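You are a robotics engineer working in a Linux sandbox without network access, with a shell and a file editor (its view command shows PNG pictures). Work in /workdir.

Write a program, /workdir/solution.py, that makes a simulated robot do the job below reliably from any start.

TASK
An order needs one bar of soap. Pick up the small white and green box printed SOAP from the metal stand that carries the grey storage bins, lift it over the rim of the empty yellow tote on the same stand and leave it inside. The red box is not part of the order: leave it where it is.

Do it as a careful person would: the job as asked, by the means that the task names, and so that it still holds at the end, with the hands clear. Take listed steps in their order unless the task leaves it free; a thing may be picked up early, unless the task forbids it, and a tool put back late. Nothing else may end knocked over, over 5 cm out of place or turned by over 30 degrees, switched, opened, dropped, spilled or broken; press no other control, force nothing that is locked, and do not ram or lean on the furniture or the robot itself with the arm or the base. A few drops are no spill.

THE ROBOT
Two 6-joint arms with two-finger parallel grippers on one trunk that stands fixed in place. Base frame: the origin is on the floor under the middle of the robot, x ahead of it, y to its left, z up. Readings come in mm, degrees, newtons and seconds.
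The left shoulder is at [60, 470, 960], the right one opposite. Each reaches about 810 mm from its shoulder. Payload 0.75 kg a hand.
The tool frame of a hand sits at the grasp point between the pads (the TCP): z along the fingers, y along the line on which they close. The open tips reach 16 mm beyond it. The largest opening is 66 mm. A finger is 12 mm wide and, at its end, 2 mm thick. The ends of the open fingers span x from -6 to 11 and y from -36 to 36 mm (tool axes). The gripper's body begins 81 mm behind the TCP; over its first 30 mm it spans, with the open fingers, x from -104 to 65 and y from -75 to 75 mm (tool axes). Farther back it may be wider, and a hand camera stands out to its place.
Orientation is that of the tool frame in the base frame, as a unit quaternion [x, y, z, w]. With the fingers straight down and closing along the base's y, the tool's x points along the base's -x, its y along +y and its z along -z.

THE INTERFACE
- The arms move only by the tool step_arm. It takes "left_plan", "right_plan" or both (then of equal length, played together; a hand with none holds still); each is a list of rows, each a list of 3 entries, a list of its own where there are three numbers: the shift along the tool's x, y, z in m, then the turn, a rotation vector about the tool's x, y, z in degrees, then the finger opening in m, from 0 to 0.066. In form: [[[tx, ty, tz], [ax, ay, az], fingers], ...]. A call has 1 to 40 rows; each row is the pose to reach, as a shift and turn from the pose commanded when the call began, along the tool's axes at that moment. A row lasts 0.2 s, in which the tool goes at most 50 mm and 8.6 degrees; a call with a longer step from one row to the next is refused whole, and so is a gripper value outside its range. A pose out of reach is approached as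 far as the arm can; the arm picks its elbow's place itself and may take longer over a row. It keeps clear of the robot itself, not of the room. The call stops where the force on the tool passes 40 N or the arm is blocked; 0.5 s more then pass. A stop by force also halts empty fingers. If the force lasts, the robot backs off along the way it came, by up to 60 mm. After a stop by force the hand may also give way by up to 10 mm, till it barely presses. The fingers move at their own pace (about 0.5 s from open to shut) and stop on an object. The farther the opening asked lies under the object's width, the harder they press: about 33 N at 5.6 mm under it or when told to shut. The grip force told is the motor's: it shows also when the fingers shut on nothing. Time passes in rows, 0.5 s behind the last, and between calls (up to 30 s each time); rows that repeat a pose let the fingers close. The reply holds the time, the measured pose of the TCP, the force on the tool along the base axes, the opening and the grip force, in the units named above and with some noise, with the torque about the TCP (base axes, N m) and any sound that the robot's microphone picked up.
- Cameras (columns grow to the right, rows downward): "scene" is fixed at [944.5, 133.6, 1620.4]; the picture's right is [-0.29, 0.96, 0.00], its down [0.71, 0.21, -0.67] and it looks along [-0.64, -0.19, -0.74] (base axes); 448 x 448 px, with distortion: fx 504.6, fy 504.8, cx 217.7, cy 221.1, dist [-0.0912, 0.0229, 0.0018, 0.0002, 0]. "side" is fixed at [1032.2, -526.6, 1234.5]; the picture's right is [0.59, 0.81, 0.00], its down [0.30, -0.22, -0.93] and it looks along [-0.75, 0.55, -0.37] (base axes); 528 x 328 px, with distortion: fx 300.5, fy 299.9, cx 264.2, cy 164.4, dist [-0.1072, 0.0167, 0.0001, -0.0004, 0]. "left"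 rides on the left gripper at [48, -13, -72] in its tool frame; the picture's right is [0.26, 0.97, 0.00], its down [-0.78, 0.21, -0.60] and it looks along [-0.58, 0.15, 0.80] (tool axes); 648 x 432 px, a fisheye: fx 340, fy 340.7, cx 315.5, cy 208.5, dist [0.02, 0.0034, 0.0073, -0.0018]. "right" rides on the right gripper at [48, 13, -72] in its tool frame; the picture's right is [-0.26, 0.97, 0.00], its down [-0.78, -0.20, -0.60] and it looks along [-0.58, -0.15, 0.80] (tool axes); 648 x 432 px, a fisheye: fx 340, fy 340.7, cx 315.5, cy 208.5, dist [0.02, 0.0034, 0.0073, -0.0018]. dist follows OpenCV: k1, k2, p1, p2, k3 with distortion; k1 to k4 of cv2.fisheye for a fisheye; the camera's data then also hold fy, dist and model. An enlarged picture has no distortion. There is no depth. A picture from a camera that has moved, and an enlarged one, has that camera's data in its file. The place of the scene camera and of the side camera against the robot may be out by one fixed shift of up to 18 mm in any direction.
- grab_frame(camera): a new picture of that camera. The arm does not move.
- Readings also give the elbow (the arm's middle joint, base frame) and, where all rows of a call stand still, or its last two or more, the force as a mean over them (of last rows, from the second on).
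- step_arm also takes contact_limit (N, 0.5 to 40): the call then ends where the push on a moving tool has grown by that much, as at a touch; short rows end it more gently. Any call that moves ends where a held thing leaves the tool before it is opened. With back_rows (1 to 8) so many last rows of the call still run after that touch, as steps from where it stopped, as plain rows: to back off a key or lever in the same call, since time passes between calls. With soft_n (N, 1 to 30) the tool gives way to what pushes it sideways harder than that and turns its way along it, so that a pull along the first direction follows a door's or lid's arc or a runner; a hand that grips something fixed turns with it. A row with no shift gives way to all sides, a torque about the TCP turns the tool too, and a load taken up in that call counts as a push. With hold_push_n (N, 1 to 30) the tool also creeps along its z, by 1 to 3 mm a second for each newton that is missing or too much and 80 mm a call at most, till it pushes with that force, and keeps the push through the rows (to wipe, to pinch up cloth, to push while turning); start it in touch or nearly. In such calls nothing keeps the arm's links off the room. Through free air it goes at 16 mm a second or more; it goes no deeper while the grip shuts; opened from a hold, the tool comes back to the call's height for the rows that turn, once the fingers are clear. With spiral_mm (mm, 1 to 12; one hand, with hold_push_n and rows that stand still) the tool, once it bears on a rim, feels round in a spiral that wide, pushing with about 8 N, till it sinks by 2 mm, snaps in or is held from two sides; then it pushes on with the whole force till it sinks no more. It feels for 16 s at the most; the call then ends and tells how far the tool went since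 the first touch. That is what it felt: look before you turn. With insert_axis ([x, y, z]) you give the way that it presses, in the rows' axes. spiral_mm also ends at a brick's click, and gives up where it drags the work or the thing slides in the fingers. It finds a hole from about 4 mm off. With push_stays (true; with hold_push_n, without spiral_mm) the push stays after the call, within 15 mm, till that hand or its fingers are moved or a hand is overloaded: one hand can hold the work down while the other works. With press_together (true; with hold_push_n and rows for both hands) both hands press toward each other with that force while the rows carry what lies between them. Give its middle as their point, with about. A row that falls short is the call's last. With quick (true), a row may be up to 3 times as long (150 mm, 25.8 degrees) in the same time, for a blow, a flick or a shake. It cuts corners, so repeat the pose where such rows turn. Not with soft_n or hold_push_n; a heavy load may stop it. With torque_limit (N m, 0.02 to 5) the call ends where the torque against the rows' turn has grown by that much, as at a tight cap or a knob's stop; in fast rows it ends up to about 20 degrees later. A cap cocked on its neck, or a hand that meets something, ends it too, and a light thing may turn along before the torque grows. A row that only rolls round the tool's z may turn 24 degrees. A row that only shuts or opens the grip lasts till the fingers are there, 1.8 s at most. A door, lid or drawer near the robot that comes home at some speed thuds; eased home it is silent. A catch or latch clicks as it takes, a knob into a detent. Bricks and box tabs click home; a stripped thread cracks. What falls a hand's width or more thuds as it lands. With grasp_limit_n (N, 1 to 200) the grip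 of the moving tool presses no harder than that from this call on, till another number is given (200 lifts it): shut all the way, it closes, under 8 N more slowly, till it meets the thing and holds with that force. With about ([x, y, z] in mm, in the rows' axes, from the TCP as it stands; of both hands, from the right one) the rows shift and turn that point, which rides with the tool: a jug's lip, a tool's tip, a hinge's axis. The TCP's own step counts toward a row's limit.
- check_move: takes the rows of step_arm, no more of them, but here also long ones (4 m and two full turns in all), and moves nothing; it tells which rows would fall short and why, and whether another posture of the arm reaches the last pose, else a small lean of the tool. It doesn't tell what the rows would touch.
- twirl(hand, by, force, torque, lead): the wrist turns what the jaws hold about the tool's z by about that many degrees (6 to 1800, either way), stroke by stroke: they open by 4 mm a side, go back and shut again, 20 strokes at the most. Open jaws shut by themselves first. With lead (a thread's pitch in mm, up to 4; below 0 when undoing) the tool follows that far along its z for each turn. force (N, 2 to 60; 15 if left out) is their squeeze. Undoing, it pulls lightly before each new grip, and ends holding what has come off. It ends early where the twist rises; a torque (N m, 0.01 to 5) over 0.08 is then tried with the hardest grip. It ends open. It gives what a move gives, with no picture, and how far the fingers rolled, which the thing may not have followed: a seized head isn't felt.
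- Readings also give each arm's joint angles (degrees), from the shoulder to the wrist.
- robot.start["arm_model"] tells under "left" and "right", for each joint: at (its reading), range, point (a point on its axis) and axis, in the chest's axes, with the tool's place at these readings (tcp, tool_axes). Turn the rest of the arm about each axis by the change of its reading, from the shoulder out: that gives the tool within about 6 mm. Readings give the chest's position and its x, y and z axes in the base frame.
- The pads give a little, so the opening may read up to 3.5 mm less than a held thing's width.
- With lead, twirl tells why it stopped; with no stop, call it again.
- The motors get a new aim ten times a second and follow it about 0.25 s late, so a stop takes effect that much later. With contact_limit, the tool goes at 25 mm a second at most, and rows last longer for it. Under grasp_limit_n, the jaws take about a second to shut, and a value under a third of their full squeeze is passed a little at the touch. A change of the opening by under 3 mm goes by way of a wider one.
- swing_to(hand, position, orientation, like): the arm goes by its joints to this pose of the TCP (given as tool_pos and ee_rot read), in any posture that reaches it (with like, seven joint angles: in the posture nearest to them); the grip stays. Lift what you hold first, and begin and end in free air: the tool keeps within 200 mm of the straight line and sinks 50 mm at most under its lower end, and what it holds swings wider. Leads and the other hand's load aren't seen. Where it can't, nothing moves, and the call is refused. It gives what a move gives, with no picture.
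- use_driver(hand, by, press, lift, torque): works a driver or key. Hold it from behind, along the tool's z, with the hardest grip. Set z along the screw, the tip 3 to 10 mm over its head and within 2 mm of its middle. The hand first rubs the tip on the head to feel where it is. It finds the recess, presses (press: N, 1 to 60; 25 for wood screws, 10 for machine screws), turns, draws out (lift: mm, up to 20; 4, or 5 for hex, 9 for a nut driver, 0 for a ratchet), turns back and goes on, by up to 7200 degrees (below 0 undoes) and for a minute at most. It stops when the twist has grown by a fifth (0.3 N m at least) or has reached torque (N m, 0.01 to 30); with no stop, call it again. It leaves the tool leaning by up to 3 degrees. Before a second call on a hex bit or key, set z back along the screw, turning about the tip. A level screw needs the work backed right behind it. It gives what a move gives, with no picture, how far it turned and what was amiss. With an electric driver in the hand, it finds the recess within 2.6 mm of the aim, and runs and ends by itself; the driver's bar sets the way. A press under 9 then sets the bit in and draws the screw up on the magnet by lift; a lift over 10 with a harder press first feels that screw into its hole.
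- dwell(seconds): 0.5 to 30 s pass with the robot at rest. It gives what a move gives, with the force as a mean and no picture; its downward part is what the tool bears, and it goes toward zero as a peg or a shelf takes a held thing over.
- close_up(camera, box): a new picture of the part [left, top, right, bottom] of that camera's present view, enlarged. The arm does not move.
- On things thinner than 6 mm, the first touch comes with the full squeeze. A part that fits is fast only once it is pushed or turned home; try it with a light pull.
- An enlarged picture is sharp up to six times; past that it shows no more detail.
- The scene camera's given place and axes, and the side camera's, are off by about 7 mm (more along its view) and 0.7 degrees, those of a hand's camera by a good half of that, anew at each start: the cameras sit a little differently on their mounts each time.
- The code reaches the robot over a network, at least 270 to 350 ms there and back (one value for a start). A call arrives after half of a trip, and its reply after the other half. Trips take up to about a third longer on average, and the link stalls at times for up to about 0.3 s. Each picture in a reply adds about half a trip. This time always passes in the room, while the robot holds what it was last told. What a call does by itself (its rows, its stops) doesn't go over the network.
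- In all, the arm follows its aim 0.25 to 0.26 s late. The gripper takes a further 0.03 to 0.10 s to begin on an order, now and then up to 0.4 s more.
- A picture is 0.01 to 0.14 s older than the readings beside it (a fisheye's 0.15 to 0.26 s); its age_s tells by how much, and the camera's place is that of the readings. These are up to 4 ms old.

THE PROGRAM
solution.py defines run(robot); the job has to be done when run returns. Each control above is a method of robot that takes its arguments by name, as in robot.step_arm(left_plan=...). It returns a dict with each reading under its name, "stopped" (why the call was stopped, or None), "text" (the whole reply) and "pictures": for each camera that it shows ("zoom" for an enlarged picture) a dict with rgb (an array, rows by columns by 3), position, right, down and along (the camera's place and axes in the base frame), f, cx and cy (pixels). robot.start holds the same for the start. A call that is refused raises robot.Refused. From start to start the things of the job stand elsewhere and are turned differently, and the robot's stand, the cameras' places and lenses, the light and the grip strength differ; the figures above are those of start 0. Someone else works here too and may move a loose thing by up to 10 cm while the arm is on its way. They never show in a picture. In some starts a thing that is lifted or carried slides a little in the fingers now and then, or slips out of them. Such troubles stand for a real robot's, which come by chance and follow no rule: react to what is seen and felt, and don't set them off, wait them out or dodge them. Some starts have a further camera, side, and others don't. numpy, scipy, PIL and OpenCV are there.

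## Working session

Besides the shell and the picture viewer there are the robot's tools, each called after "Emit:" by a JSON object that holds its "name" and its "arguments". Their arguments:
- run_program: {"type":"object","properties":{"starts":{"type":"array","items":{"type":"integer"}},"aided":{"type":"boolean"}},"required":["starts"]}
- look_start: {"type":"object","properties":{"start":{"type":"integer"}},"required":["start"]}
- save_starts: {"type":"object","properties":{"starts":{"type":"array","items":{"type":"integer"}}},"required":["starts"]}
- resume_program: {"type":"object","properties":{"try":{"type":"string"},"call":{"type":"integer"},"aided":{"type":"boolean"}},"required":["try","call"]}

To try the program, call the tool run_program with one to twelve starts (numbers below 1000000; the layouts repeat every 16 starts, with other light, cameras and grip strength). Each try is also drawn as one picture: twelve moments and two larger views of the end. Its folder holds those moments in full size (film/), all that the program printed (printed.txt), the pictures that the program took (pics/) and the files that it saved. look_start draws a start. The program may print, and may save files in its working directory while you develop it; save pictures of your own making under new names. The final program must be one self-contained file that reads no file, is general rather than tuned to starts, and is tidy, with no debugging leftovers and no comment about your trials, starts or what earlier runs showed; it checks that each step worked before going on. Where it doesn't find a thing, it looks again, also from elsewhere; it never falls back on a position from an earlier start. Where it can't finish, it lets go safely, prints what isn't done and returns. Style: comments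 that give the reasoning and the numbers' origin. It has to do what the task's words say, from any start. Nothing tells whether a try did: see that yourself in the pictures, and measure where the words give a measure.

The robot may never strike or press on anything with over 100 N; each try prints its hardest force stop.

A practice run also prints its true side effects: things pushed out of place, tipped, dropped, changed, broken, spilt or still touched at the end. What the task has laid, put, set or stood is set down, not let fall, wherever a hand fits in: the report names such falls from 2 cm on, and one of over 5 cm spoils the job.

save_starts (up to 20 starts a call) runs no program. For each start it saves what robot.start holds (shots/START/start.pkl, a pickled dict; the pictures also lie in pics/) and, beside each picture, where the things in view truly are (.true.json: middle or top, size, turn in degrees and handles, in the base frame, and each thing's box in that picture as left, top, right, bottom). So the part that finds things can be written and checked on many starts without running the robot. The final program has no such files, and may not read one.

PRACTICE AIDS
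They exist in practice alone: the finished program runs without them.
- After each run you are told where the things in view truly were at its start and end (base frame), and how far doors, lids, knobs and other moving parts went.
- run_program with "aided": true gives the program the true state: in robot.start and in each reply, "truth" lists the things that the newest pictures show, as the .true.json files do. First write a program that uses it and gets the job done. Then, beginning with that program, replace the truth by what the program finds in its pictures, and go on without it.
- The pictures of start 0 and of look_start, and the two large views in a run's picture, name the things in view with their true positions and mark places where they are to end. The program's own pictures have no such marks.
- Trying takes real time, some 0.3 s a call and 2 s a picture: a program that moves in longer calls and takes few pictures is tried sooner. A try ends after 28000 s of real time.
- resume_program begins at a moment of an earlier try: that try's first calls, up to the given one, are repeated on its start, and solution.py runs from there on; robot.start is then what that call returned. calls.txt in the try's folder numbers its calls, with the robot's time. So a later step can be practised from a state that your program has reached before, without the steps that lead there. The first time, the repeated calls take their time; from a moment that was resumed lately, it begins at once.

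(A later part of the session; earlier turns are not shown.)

Emit:
{"name": "run_program", "arguments": {"starts": [1], "aided": true}}

```text
start 1: the program ran to its end; ended at 50 s after 44 calls; force stops 0; side effects: soap box is still touched; soap box does not stay where it was left; picture: runs/005_start1/film.png
truly, at the start (base frame, mm): soap box middle [600.0, -250.0, 719.0], turned 0.0 degrees; open tub middle [560.0, 60.0, 811.0], turned 0.0 degrees
truly, at the end (base frame, mm): soap box middle [534.0, -28.0, 990.0], turned 106.0 degrees; open tub middle [560.0, 60.0, 811.0], turned 0.0 degrees; third clamp lever middle [740.0, -172.0, 743.0], turned to -0.0 degrees (shut 0.0, open 100.0); third clamp plunger middle [847.0, -172.0, 730.0], slid to 0.4 (shut -1.0, open 24.0); second clamp lever middle [740.0, 304.0, 743.0], turned to -0.0 degrees (shut 0.0, open 100.0)
truly, parts that move: third clamp lever turns from 0 (shut) to 100 (open) degrees: -0 at the start, -0 to -0 on the way, -0 at the end; third clamp plunger slides from -1 (shut) to 24 (open) mm: 0.4 at the start, 0.4 to 0.4 on the way, 0.4 at the end; third clamp tip slides from 0 (shut) to 5 (open) mm: 2 at the start, 2 to 2 on the way, 2 at the end; fourth clamp lever turns from 0 (shut) to 100 (open) degrees: -0 at the start, -0 to -0 on the way, -0 at the end; second clamp lever turns from 0 (shut) to 100 (open) degrees: -0 at the start, -0 to -0 on the way, -0 at the end
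0.52 0.79
  #24 r t=21 rows=1 [588.3, -256.0, 737.8] F [-16  -6   5] o 66.0 J [23 49 79 -5 32 31]  
resting [ 602.44 -255.23  717.58] [-0.15  0.01 -3.53] 0.65
in [ 12.07  -0.47 -12.47]
  #26 r t=23 rows=1 [600.8, -256.7, 725.3] F [-16  -6   6] o 66.0 J [22 53 75 -4 33 30]  
resting [ 601.53 -254.63  717.3 ] [ 0.17 -0.31 -3.1 ] 0.67
in [-1.38  0.74 -0.27]
  #28 r t=25 rows=3 [601.8, -256.8, 724.7] F [-12  -5   6] o 59.8 J [22 53 74 -4 33 30]  
      TRUE soap box [600.0, -251.0, 720.0] 0.0 0 [702.0, 737.0]
held right [2.08 0.21 8.16] [1.4 2.2] 0.69
handover 1.97 [534.86 -37.61 996.35] [ 0.22  0.79 -0.58] [ 529.04   -2.76 1007.79] [ 0.22 -0.84 -0.5 ] 0
  #30 l t=29 rows=9 [500.9, 91.7, 1075.9] F [-16   7  -3] o 66.0 J [ 28  18  82  60  48 -17]  
      TRUE soap box [601.0, -251.0, 720.0] 0.0 0 [702.0, 737.0]
  #31 l t=30 rows=1 [504.6, 90.1, 1063.7] F [-16   8  -4] o 66.0 J [ 28  20  81  61  48 -18]  
  #32 r t=33 rows=13 [603.2, -257.5, 970.0] F [ 1  0 -9] o 59.8 J [22 36 56 -2 71 28]  
      TRUE soap box [602.0, -254.0, 965.0] -1.0 2 [945.0, 985.0]
  #33 r t=34 rows=2 [602.5, -257.4, 994.6] F [ 2  1 -9] o 59.8 J [22 34 55 -2 72 28]  
      TRUE soap box [602.0, -253.0, 990.0] -2.0 1 [971.0, 1008.0]
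  #34 r t=40 rows=22 [534.7, -41.8, 1020.5] F [-18 -11  -4] o 58.7 J [ 31  34  65  52  49 -94]  
      TRUE soap box [533.0, -34.0, 1011.0] 107.0 40 [962.0, 1060.0]
  #35 r t=41 rows=2 [537.1, -35.9, 1002.6] F [2 1 5] o 58.7 J [ 32  35  66  52  46 -96]  
      TRUE soap box [535.0, -28.0, 994.0] 106.0 40 [945.0, 1042.0]
      TRUE soap box [535.0, -28.0, 993.0] 106.0 40 [944.0, 1042.0]
held right [2.82 0.44 8.66] [0.9 3.1] 0.7
  #37 l t=42 rows=1 [517.1, 70.6, 1059.0] F [-16  10  -4] o 66.0 J [30 25 74 54 48 -9]  
      TRUE soap box [535.0, -28.0, 992.0] 106.0 40 [943.0, 1041.0]
offered [ 565.71  -26.28 1000.25] [27.2  1.6] 0.49
  #39 l t=44 rows=2 [545.6, 50.5, 1049.3] F [-20  12  -4] o 66.0 J [30 32 63 51 50 -5]  
      TRUE soap box [535.0, -28.0, 991.0] 106.0 39 [943.0, 1040.0]
offered [ 568.41  -28.41 1000.65] [29.6  2.4] 0.44
  #41 l t=46 rows=1 [551.2, 32.8, 1043.4] F [-22  12  -5] o 66.0 J [32 37 55 47 52  1]  
offered [ 571.3   -29.29 1003.63] [33.   5.7] 0.43
  #43 l t=48 rows=2 [562.1, -3.7, 1025.7] F [-25  17  -6] o 66.0 J [35 46 41 40 53  6]  
      TRUE soap box [534.0, -28.0, 990.0] 106.0 39 [942.0, 1039.0]
  #44 l t=50 rows=3 [563.0, -4.4, 1025.4] F [-25  18  -5] o 0.0 J [35 46 40 39 53  7]  
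Not done: the second hand did not close on the soap
```

```bash
cd /workdir/dev; ls; wc -l p1_vision.py p2_arm.py p3_job.py shim.py; cat p1_vision.py
```

```text
a.txt
b.txt
base.py
core.py
fake.py
fing.pkl
fing.py
geo.py
m_left.png
m_right.png
m_scene.png
m_side.png
mk.sh
p1_vision.py
p2_arm.py
p3_job.py
shim.py
show.py
t1.py
t2.py
t3.py
tote0.py
v.png
  404 p1_vision.py
  124 p2_arm.py
  351 p3_job.py
   58 shim.py
  937 total
import itertools

import cv2
import numpy as np
from scipy.ndimage import gaussian_filter1d, map_coordinates, maximum_filter1d
from scipy.optimize import least_squares
from scipy.spatial.distance import cdist
from scipy.spatial.transform import Rotation

# Lengths are in mm, angles in degrees, places in the base frame unless said otherwise.

# The things, by their measured sizes.
SOAP = np.array([95.0, 60.0, 35.0])      # length, width, thickness: the box's own x, y, z
TOTE_HEIGHT = 218.0
TOTE_RIM = np.array([121.0, 206.0])      # half sizes, outside, at the rim ...
TOTE_FOOT = np.array([90.0, 172.0])      # ... and at the foot
TOTE_CORNER = 28.0                       # radius of its corners
TOTE_WALL = 11.0                         # the rim is this wide
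TOTE_FLOOR = 7.0                         # the floor is this thick

# The hands.
OPEN = 66.0
TIP = 16.0                               # the fingertips reach this far beyond the TCP
# A finger's outline as its hand's camera sees it (tool axes, y counted outward from the
# pad): down the flank next to the camera, along the tip, up the far flank.
FINGER = np.array([[[14.7, 14.6, -14.0], [8.6, 2.0, TIP]],
                   [[8.6, 0.0, TIP], [-1.2, 0.0, TIP]],
                   [[-1.2, 0.0, TIP], [-11.5, 2.6, -14.0]]])

UP = np.array([0.0, 0.0, 1.0])


class Trouble(Exception):
    """A step did not work; the message says which."""


# ---------------------------------------------------------------------------- geometry

def turn(vector):
    """The rotation matrix of a rotation vector."""
    return Rotation.from_rotvec(vector, degrees=True).as_matrix()


def turn_of(matrix):
    """The rotation vector of a rotation matrix."""
    return Rotation.from_matrix(matrix).as_rotvec(degrees=True)


def unit(vector):
    return vector / (np.linalg.norm(vector, axis=-1, keepdims=True) + 1e-12)


class Pose:
    """A place p and axes R (as columns), or a stack of them. pose @ points and pose @ pose
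    carry those out of its frame."""

    def __init__(self, p, R=np.eye(3)):
        self.p, self.R = np.array(p, float), np.array(R, float)

    @staticmethod
    def stack(poses):
        return Pose([pose.p for pose in poses], [pose.R for pose in poses])

    def __getitem__(self, index):
        return Pose(self.p[index], self.R[index])

    def __matmul__(self, other):
        if isinstance(other, Pose):
            return Pose(self @ other.p, self.R @ other.R)
        return np.einsum("...ij,...j->...i", self.R, other) + self.p

    def inverse(self):
        return Pose(-self.p @ self.R, self.R.T)

    def shifted(self, shift):
        return Pose(self.p + shift, self.R)

    def backed(self, distance):
        """A tool pose drawn back along its fingers."""
        return self.shifted(-distance * self.R[..., 2])

    def turned(self, vector):
        return Pose(self.p, turn(vector) @ self.R)

    def apart(self, other):
        """Distance and angle to another pose."""
        cosine = ((self.R * other.R).sum((-1, -2)) - 1) / 2
        return np.linalg.norm(other.p - self.p, axis=-1), np.degrees(np.arccos(cosine.clip(-1, 1)))

    def way_to(self, other, step, angle):
        """Poses along the straight way to another, at most this far apart."""
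        count = int(max(np.array(self.apart(other)) / (step, angle))) + 1
        shift, rotation = other.p - self.p, turn_of(other.R @ self.R.T)
        return [self.shifted(shift * k / count).turned(rotation * k / count)
                for k in range(1, count + 1)]


def tool_axes(fingers, closing):
    """The axes of a tool whose fingers point and close along these directions."""
    return np.array([np.cross(closing, fingers), closing, fingers], float).T


def upright_axis(soap):
    """Which of the box's axes is nearest to vertical, and that axis pointing up."""
    index = np.abs(soap.R[2]).argmax()
    return index, soap.R[:, index] * np.sign(soap.R[2, index])


def turn_between(a, b):
    """The shortest rotation vector that takes the direction a to b."""
    return unit(np.cross(a, b)) * np.degrees(np.arccos(np.clip(a @ b, -1, 1)))


def grid(*ranges):
    return np.array(list(itertools.product(*ranges)), float)


def tote_wall_distance(points):
    """Level distance of points (tote's frame, origin under its middle) from the outer face
    of the sloping wall; negative inside."""
    share = np.clip(points[..., 2:] / TOTE_HEIGHT, 0, 1)
    beyond = np.abs(points[..., :2]) - (TOTE_FOOT + share * (TOTE_RIM - TOTE_FOOT)) + TOTE_CORNER
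    return (np.linalg.norm(np.maximum(beyond, 0), axis=-1)
            + np.minimum(beyond.max(-1), 0) - TOTE_CORNER)


def finger_outline(opening):
    """The edges of both fingers (tool axes), each run with the finger on the same side."""
    one = FINGER + [0, opening / 2, 0]
    return np.concatenate([one, one[:, ::-1] * [1, -1, 1]])


# ---------------------------------------------------------------------------- pictures

class View:
    """A picture with its camera. Colours are kept as logarithms of ratios, so that
    neither brightness nor a colour cast changes the step across an edge."""

    def __init__(self, picture):
        axes = np.array([picture["right"], picture["down"], picture["along"]]).T
        self.camera = Pose(picture["position"], Rotation.from_matrix(axes).as_matrix())
        self.focal = np.array([picture["f"], picture.get("fy", picture["f"])])
        self.centre = np.array([picture["cx"], picture["cy"]])
        self.fisheye = picture.get("model") == "fisheye"
        self.dist = np.array(picture.get("dist", np.zeros(5)), float)
        self.rgb = np.asarray(picture["rgb"])
        logs = np.log(cv2.GaussianBlur(self.rgb.astype(np.float32), (0, 0), 0.8) + 12)
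        red, green, blue = np.moveaxis(logs, 2, 0)
        self.light = logs.mean(2)
        self.green = green - red
        self.yellow = np.minimum(red, green) - blue
        self.plain = np.percentile(self.yellow, 20)         # what grey reads under this light
        self.free = np.ones(self.light.shape, np.float32)   # 0 where a finger hides the view

    def project(self, points):
        x, y, z = np.moveaxis(self.camera.inverse() @ points, -1, 0)
        if self.fisheye:
            off_axis = np.hypot(x, y) + 1e-9
            angle = np.minimum(np.arctan2(off_axis, z), 1.5)
            scale = angle * np.polyval([*self.dist[::-1], 1], angle ** 2) / off_axis
            a, b = x * scale, y * scale
        else:
            k1, k2, p1, p2, k3 = self.dist
            a, b = (np.clip(c / np.maximum(z, 1), -1.3, 1.3) for c in (x, y))
            r2 = a * a + b * b
            gain = np.polyval([k3, k2, k1, 1], r2)
            a, b = (a * gain + 2 * p1 * a * b + p2 * (r2 + 2 * a * a),
                    b * gain + 2 * p2 * a * b + p1 * (r2 + 2 * b * b))
        return np.stack([a, b], -1) * self.focal + self.centre

    def rays(self, pixels):
        flat = ((np.asarray(pixels, float) - self.centre) / self.focal).reshape(-1, 1, 2)
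        undo = cv2.fisheye.undistortPoints if self.fisheye else cv2.undistortPoints
        flat = undo(flat, np.eye(3), self.dist)[:, 0]
        return unit(np.c_[flat, np.ones(len(flat))]) @ self.camera.R.T

    @staticmethod
    def read(image, pixels):
        """The image's values at these pixels; 0 outside it."""
        return map_coordinates(image, [pixels[..., 1], pixels[..., 0]], order=1)

    def hide_fingers(self, tool, opening):
        """Mark the wedges that the fingers cover, their flanks drawn on to the gripper."""
        for finger in np.split(finger_outline(opening), 2):
            near, far = sorted(finger[[0, 2]], key=lambda edge: -edge[:, 0].sum())
            flanks = [edge[np.argsort(-edge[:, 2])] for edge in (near, far)]
            near, far = (np.linspace(tip, tip + 2.6 * (root - tip), 8) for tip, root in flanks)
            wedge = np.int32(self.project(tool @ np.concatenate([near[::-1], far])))
            cv2.fillPoly(self.free, [wedge], 0)
            cv2.polylines(self.free, [wedge], True, 0, 9)


def cut_up(edges, length):
    """Cut edges into pieces of about this length, six points on each."""
    pieces = []
    for start, end in edges:
        count = max(1, round(np.linalg.norm(end - start) / length))
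        pieces += np.split(np.linspace(start, end, 6 * count + 2)[1:-1], count)
    return np.array(pieces)


def fit_edges(view, outline, spread, strength):
    """Fit a model's edges to a picture.

    outline(x, at) gives the pieces of edge that show at the parameters `at`, placed for the
    parameters x; spread says how far from 0 each parameter is likely to be. Across each piece
    the likely edges are listed by strength(pixels, normals). Many starting guesses then settle
    on the nearest of them, and the guess that explains most wins, so print and shadows do not
    trap the fit. Returns the parameters and the share of the visible outline that was found.
    """
    random = np.random.default_rng(0)
    spread = np.asarray(spread, float)
    best, share = np.zeros(len(spread)), 0.0
    for width, sharp in ((1.0, 2.5), (0.4, 1.5), (0.1, 1.0)):
        pixels = view.project(outline(best, best))
        along = unit(pixels[:, -1] - pixels[:, 0])
        normals = np.c_[-along[:, 1], along[:, 0]]
        slopes = np.stack([((view.project(outline(best + step, best)) - pixels).mean(1)
                            * normals).sum(1) for step in np.diag(spread) / 100], 1) * 100
        reach = np.clip(2.5 * width * np.linalg.norm(slopes, axis=1).max(), 6, 70)
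        offsets = np.arange(-reach, reach, 0.5)
        across = pixels[:, None] + offsets[:, None, None] * normals[:, None, None]
        free = view.read(view.free, across).min(2) > 0.99
        # Leave out what lies within 2.5 px of a finger or of the picture's border.
        free &= np.roll(free, 5, 1) & np.roll(free, -5, 1)
        profile = strength(across)
        peaks = (profile > np.roll(profile, 1, 1)) & (profile >= np.roll(profile, -1, 1)) & free
        peaks[:, [0, -1]] = False
        strongest = np.argsort(-profile * peaks, 1)[:, :12]
        places = offsets[strongest]
        weights = np.take_along_axis(profile * peaks, strongest, 1).clip(0)
        weights = weights / (weights + 1)

        # Guesses are counted in spreads from `best`; `home` is where the parameters are 0.
        home = -best / spread
        guesses = random.normal(size=(400 if width > 0.2 else 40, len(spread))) * width
        guesses[0] = 0
        for blur in np.geomspace(max(2.5, reach / 8), sharp, 10):
            miss = places - (guesses @ slopes.T)[..., None]
            pull = weights * np.exp(-0.5 * (miss / blur) ** 2)
            nearest = pull.argmax(2)[..., None]
            miss, pull = (np.take_along_axis(a, nearest, 2)[..., 0] for a in (miss, pull))
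            stiffness = np.einsum("gs,si,sj->gij", pull, slopes, slopes) / blur ** 2
            force = (pull * miss) @ slopes / blur ** 2 + (home - guesses)
            guesses += np.linalg.solve(stiffness + np.eye(len(spread)), force[..., None])[..., 0]
        winner = np.argmax(pull.sum(1) - 0.15 * ((guesses - home) ** 2).sum(1))
        best = best + guesses[winner] * spread
        visible = free[:, len(offsets) // 2].sum()
        share = pull[winner].sum() / max(visible, len(pixels) / 2)
    return best, share


def step_across(view, image, across):
    """How fast an image changes across each piece of edge, per pixel, as a mean along it."""
    return 2 * gaussian_filter1d(view.read(image, across).mean(2), 1.2, axis=1, order=1)


def fit_fingers(view, tool, opening):
    """Where a hand's camera really sits, judged by the fingers that it sees: the pose that
    corrects the given one (camera's axes), and the share of the fingers' outline found."""
    pieces = tool @ cut_up(finger_outline(opening), 6)

    def correction(x):
        return Pose(x[:3], turn(x[3:]))

    def outline(x, at):
        return view.camera @ correction(x).inverse() @ view.camera.inverse() @ pieces

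    def dark_inside(across):
        # The fingers are the darkest thing about, which rules out the edges of things behind them.
        light = view.read(view.light, across).mean(2)
        inside = np.roll(light, 8, 1) - np.median(light[:, 0])
        return step_across(view, view.light, across) / 0.04 * np.exp(-(inside.clip(0) / 0.5) ** 2)

    x, share = fit_edges(view, outline, [4, 4, 4, 0.4, 0.4, 0.4], dark_inside)   # as specified
    return correction(x), share


def soap_edges(soap, eye):
    """The edges of the faces that turn toward the eye (box's frame)."""
    eye = soap.inverse() @ eye
    edges = {}
    for axis, side in itertools.product(range(3), (-1, 1)):
        middle = np.eye(3)[axis] * side * SOAP / 2
        if unit(eye - middle)[axis] * side > 0.06:     # a face seen edge-on shows no far edge
            a, b = np.delete(np.diag(SOAP / 2), axis, 0)
            for centre, half in ((a, b), (-a, b), (b, a), (-b, a)):
                edges[tuple(middle + centre)] = (middle + centre - half, middle + centre + half)
    return list(edges.values())


def fit_soap(view, guess, shift, angle):
    """Fit the box near a guess, good to about this shift and these angles (base axes).
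    Returns its pose and the share of its outline that was found."""
    def placed(x):
        return guess.shifted(x[:3]).turned(x[3:])

    def outline(x, at):
        return placed(x) @ cut_up(soap_edges(placed(at), view.camera.p), 15)

    def contrast(across):
        # In glare the box is as light as the stand, in shade as grey: either step counts.
        return np.hypot(step_across(view, view.light, across) / 0.02,
                        step_across(view, view.green, across) / 0.006)

    x, share = fit_edges(view, outline, np.r_[np.ones(3) * shift, np.ones(3) * angle], contrast)
    return placed(x), share


def green_spots(view, height):
    """Places at this height that are greener than all round them over about the box's size,
    with their contrast, best first. Nothing else on the stand is green."""
    cell = 5.0
    x, y = np.meshgrid(np.arange(200, 900, cell), np.arange(-900, 900, cell), indexing="ij")
    places = np.stack([x, y, np.full_like(x, height)], -1)
    pixels = view.project(places)
    free = view.read(view.free, pixels) > 0.99
    green = view.read(view.green, pixels)
    # Red and yellow things would make the grey beside them seem green, so they are left out.
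    yellow = view.read(view.yellow, pixels)
    grey = free & (green > np.median(green[free]) - 0.06) & (yellow < np.median(yellow[free]) + 0.2)
    grey = np.float32(grey)

    def mean(size):
        total = cv2.GaussianBlur(grey, (0, 0), size / cell)
        return cv2.GaussianBlur(green * grey, (0, 0), size / cell) / np.maximum(total, 1e-3), total

    (inner, seen), (outer, _) = mean(22), mean(70)
    contrast = (inner - outer) * seen
    peaks = (contrast == cv2.dilate(contrast, np.ones((21, 21)))) & (contrast > 0.006)
    return sorted(zip(places[peaks], contrast[peaks]), key=lambda spot: -spot[1])


def find_resting_soap(view, place, stand):
    """The box near this place on a surface of this height, on whichever face it rests."""
    fits = []
    for upright in (2, 1, 0):
        axes = np.roll(np.eye(3), upright + 1, 1)
        ray = place - view.camera.p
        middle = view.camera.p + ray * (stand + SOAP[upright] / 2 - view.camera.p[2]) / ray[2]
        for yaw in range(0, 180, 20):
            guess = Pose(middle, turn(yaw * UP) @ axes)
            fits.append(fit_soap(view, guess, 12, [2.5, 2.5, 8]))
    return max(fits, key=lambda fit: fit[1])


def fit_rim(view, guess, shift, tilt):
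    """Fit the tote (origin under its middle) by both edges of its rim. The guess is good to
    about this shift, the camera's axes to about this tilt. Returns the pose and the share of
    the rim that was found."""
    edges = []
    for inset in (0, TOTE_WALL):
        corners = [np.r_[(TOTE_RIM - TOTE_CORNER) * signs, TOTE_HEIGHT]
                   for signs in ((1, 1), (-1, 1), (-1, -1), (1, -1))]
        for a, b in zip(corners, np.roll(corners, -1, 0)):
            outward = np.cross(unit(b - a), UP) * (TOTE_CORNER - inset)
            edges.append((a + outward, b + outward))
    pieces = cut_up(edges, 30)

    def placed(x):
        return guess.shifted(x[:3]).turned(x[3] * UP)

    def outline(x, at):
        return (placed(x) @ pieces - view.camera.p) @ turn(x[4:]) + view.camera.p

    def contrast(across):
        # Only an edge with yellow on one side of it or the other can be the rim's.
        yellow = maximum_filter1d(view.read(view.yellow, across).mean(2), 21) - view.plain
        return np.clip(yellow / 0.15 - 1, 0, 1) * np.hypot(
            step_across(view, view.light, across) / 0.03,
            step_across(view, view.yellow, across) / 0.02)

    x, share = fit_edges(view, outline, np.r_[np.ones(3) * shift, 4, [tilt] * 3], contrast)
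    return placed(x), share


def find_tote(view):
    """The tote as the largest yellow patch of a view, with no guess; None if it isn't there."""
    patch = np.uint8((view.yellow - view.plain > 0.33) & (view.green > -0.3))
    patch = cv2.morphologyEx(patch, cv2.MORPH_OPEN, np.ones((7, 7)))     # drops fence posts
    patch = cv2.morphologyEx(patch, cv2.MORPH_CLOSE, np.ones((13, 13)))  # bridges a glaring rim
    borders, _ = cv2.findContours(patch, cv2.RETR_EXTERNAL, cv2.CHAIN_APPROX_NONE)
    border = max(borders, key=cv2.contourArea, default=None)
    if border is None or cv2.contourArea(border) < 2000:
        return None
    rays = view.rays(border[::len(border) // 120 + 1, 0])
    heights = np.linspace(0, TOTE_HEIGHT, 12)

    def misses(x):
        # A ray along the outline just grazes the tote: its least distance from the wall is 0.
        into = Pose(x[:3], turn(x[3] * UP)).inverse()
        eye, ray = into @ view.camera.p, rays @ into.R.T
        run = (heights - eye[2]) / np.minimum(ray[:, 2:], -0.02)
        return tote_wall_distance(eye + run[..., None] * ray[:, None]).min(1)

    # The patch's angular size gives a first distance: its outline lies some 190 mm from its middle.
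    middle = unit(rays.mean(0))
    place = view.camera.p + middle * 190 / np.linalg.norm(rays - middle, axis=1).mean()
    guesses = [np.r_[place - UP * TOTE_HEIGHT / 2, yaw] for yaw in (0, 60, 120)]
    fit = min((least_squares(misses, x, bounds=(x - 200, x + 200), loss="soft_l1", f_scale=3,
                             max_nfev=60) for x in guesses), key=lambda fit: fit.cost)
    if np.median(np.abs(fit.fun)) > 8:
        return None
    return Pose(fit.x[:3], turn(((fit.x[3] + 90) % 180 - 90) * UP))
```

```bash
cd /workdir/dev; cat p2_arm.py
```

```text
# ---------------------------------------------------------------------------- the arms

# Points on the hand's hull (tool axes): the open fingers, the gripper's body with its
# cameras as the one block that is specified, and the wrist behind it.
FINGER_HULL = np.concatenate([grid((-6, 11), (-36, 36), (TIP,)), grid((-12, 15), (-48, 48), (-14,)),
                              grid((-18, 20), (-62, 62), (-48,))])
BODY_HULL = np.concatenate([grid(np.linspace(-104, 65, 6), np.linspace(-75, 75, 5), (-81, -111)),
                            grid((-70, -20, 35), (-35, 35), (-145,)),
                            grid((-35, 35), (-35, 35), (-180, -215))])
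HAND_HULL = np.concatenate([FINGER_HULL, BODY_HULL])
SOAP_HULL = grid((-0.5, 0, 0.5), (-0.5, 0.5), (-0.5, 0.5)) * SOAP
FOREARM_RADIUS = 35.0


class Arm:
    """One arm with its hand and camera."""

    def __init__(self, robot, side):
        self.robot, self.side = robot, side
        start = robot.start
        model = start["arm_model"][side]
        chest = Pose(start["chest position"], np.transpose(start["chest axes"]))
        self.shoulder, elbow, wrist = chest @ np.array(model["point"])[[1, 3, 5]]
        self.upper = np.linalg.norm(elbow - self.shoulder)
        self.fore = np.linalg.norm(wrist - elbow)
        self.hand = np.linalg.norm(chest @ np.array(model["tcp"]) - wrist)
        self.tilt = np.eye(3)            # turns the read axes into the true ones, as far as seen
        self.mount = Pose(np.zeros(3))   # the same for the camera on its mount
        self.grip = OPEN                 # the opening asked for
        self.held = None                 # the box's pose in the tool's frame while it is held
        self.take(start)
        self.aim = self.read             # the pose last commanded, from which rows count

    def take(self, reply):
        self.read = Pose(reply[self.side + "_tool_pos"],
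                         Rotation.from_quat(reply[self.side + "_ee_rot"]).as_matrix())
        self.opening = reply[self.side + "_opening"]

    @property
    def pose(self):
        return Pose(self.read.p, self.tilt @ self.read.R)

    def posture(self, poses):
        """For a stack of tool poses: the elbow's places, the wrist's two rolls, and the strain,
        which is 0 in an easy posture and 1 just short of a joint's limit or of full stretch."""
        fingers = poses.R[..., 2]
        out = poses.p - self.hand * fingers - self.shoulder
        reach = np.linalg.norm(out, axis=-1)
        ahead = unit(out * [1, 1, 0])
        aside = np.cross(UP, ahead)
        rise = np.arcsin(out[..., 2] / reach) + np.arccos(np.clip(
            (self.upper ** 2 + reach ** 2 - self.fore ** 2) / (2 * self.upper * reach), -1, 1))
        elbow = self.upper * (np.cos(rise)[..., None] * ahead + np.sin(rise)[..., None] * UP)
        forearm = unit(out - elbow)
        hinge = unit(np.cross(forearm, fingers))

        def angle(a, b, about):
            return np.degrees(np.arctan2((np.cross(a, b) * about).sum(-1), (a * b).sum(-1)))

        bend = angle(forearm, fingers, hinge)
        rolls = np.stack([angle(aside, hinge, forearm), angle(hinge, poses.R[..., 1], fingers)], -1)
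        # The joints' ranges: the upper arm sinks to 9 degrees over level, the wrist bends by 126
        # and rolls by 175. A nearly straight wrist would have to spin to follow a path.
        strain = np.max([(reach - (self.upper + self.fore - 72)) / 60, (300 - reach) / 80,
                         (27 - np.degrees(rise)) / 15, (bend - 100) / 20, (45 - bend) / 30,
                         (np.abs(rolls).max(-1) - 100) / 65, np.zeros_like(reach)], 0)
        return elbow + self.shoulder, rolls, strain

    def step(self, aims, **limits):
        """Command these poses, a row each. Returns why the arm was stopped, or None."""
        for first in range(0, len(aims), 40):
            batch = aims[first:first + 40]
            rows = [[(move.p / 1000).tolist(), turn_of(move.R).tolist(), self.grip / 1000]
                    for move in (self.aim.inverse() @ aim for aim in batch)]
            reply = self.robot.step_arm(**{self.side + "_plan": rows}, **limits)
            self.take(reply)
            self.aim = self.read if reply["stopped"] else batch[-1]
            if self.held is not None and self.opening < SOAP.min() - 12:
                self.held = None
                raise Trouble("the soap slipped out of the %s hand" % self.side)
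            if reply["stopped"]:
                return reply["stopped"]
        return None

    def move(self, goal, **limits):
        """Command the way that is still missing to a goal. Friction in the joints makes the
        hand stop short after a change of direction, so this never overshoots by much."""
        aim = self.aim.shifted(goal.p - self.read.p).turned(
            turn_of(self.tilt.T @ goal.R @ self.read.R.T))
        step, angle = (35, 7) if self.held is None else (22, 5)    # gently with the load
        return self.step(self.aim.way_to(aim, step, angle), **limits)

    def reach(self, goal, within=10):
        """Go to a goal through free air, and make up for what friction leaves over."""
        for _ in range(4):
            stopped = self.move(goal)
            distance, angle = self.pose.apart(goal)
            if distance < within and angle < 3:
                return
            if stopped:
                raise Trouble("the %s arm was stopped: %s" % (self.side, stopped))
        if distance > within + 15:
            raise Trouble("the %s arm falls %.0f mm short" % (self.side, distance))

        self.grip = opening
        self.step([self.aim] * 3)

    def look(self):
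        """A new picture from this hand, its camera put where it truly is."""
        view = View(self.robot.grab_frame(camera=self.side)["pictures"][self.side])
        view.camera = self.pose @ self.read.inverse() @ view.camera @ self.mount
        view.hide_fingers(self.pose, self.opening)
        return view

    def calibrate(self):
        """Find the camera's place against the open fingers. Returns whether that worked."""
        view = View(self.robot.grab_frame(camera=self.side)["pictures"][self.side])
        mount, share = fit_fingers(view, self.read, self.opening)
        if share > 0.68:
            self.mount = mount
        return share > 0.68
```

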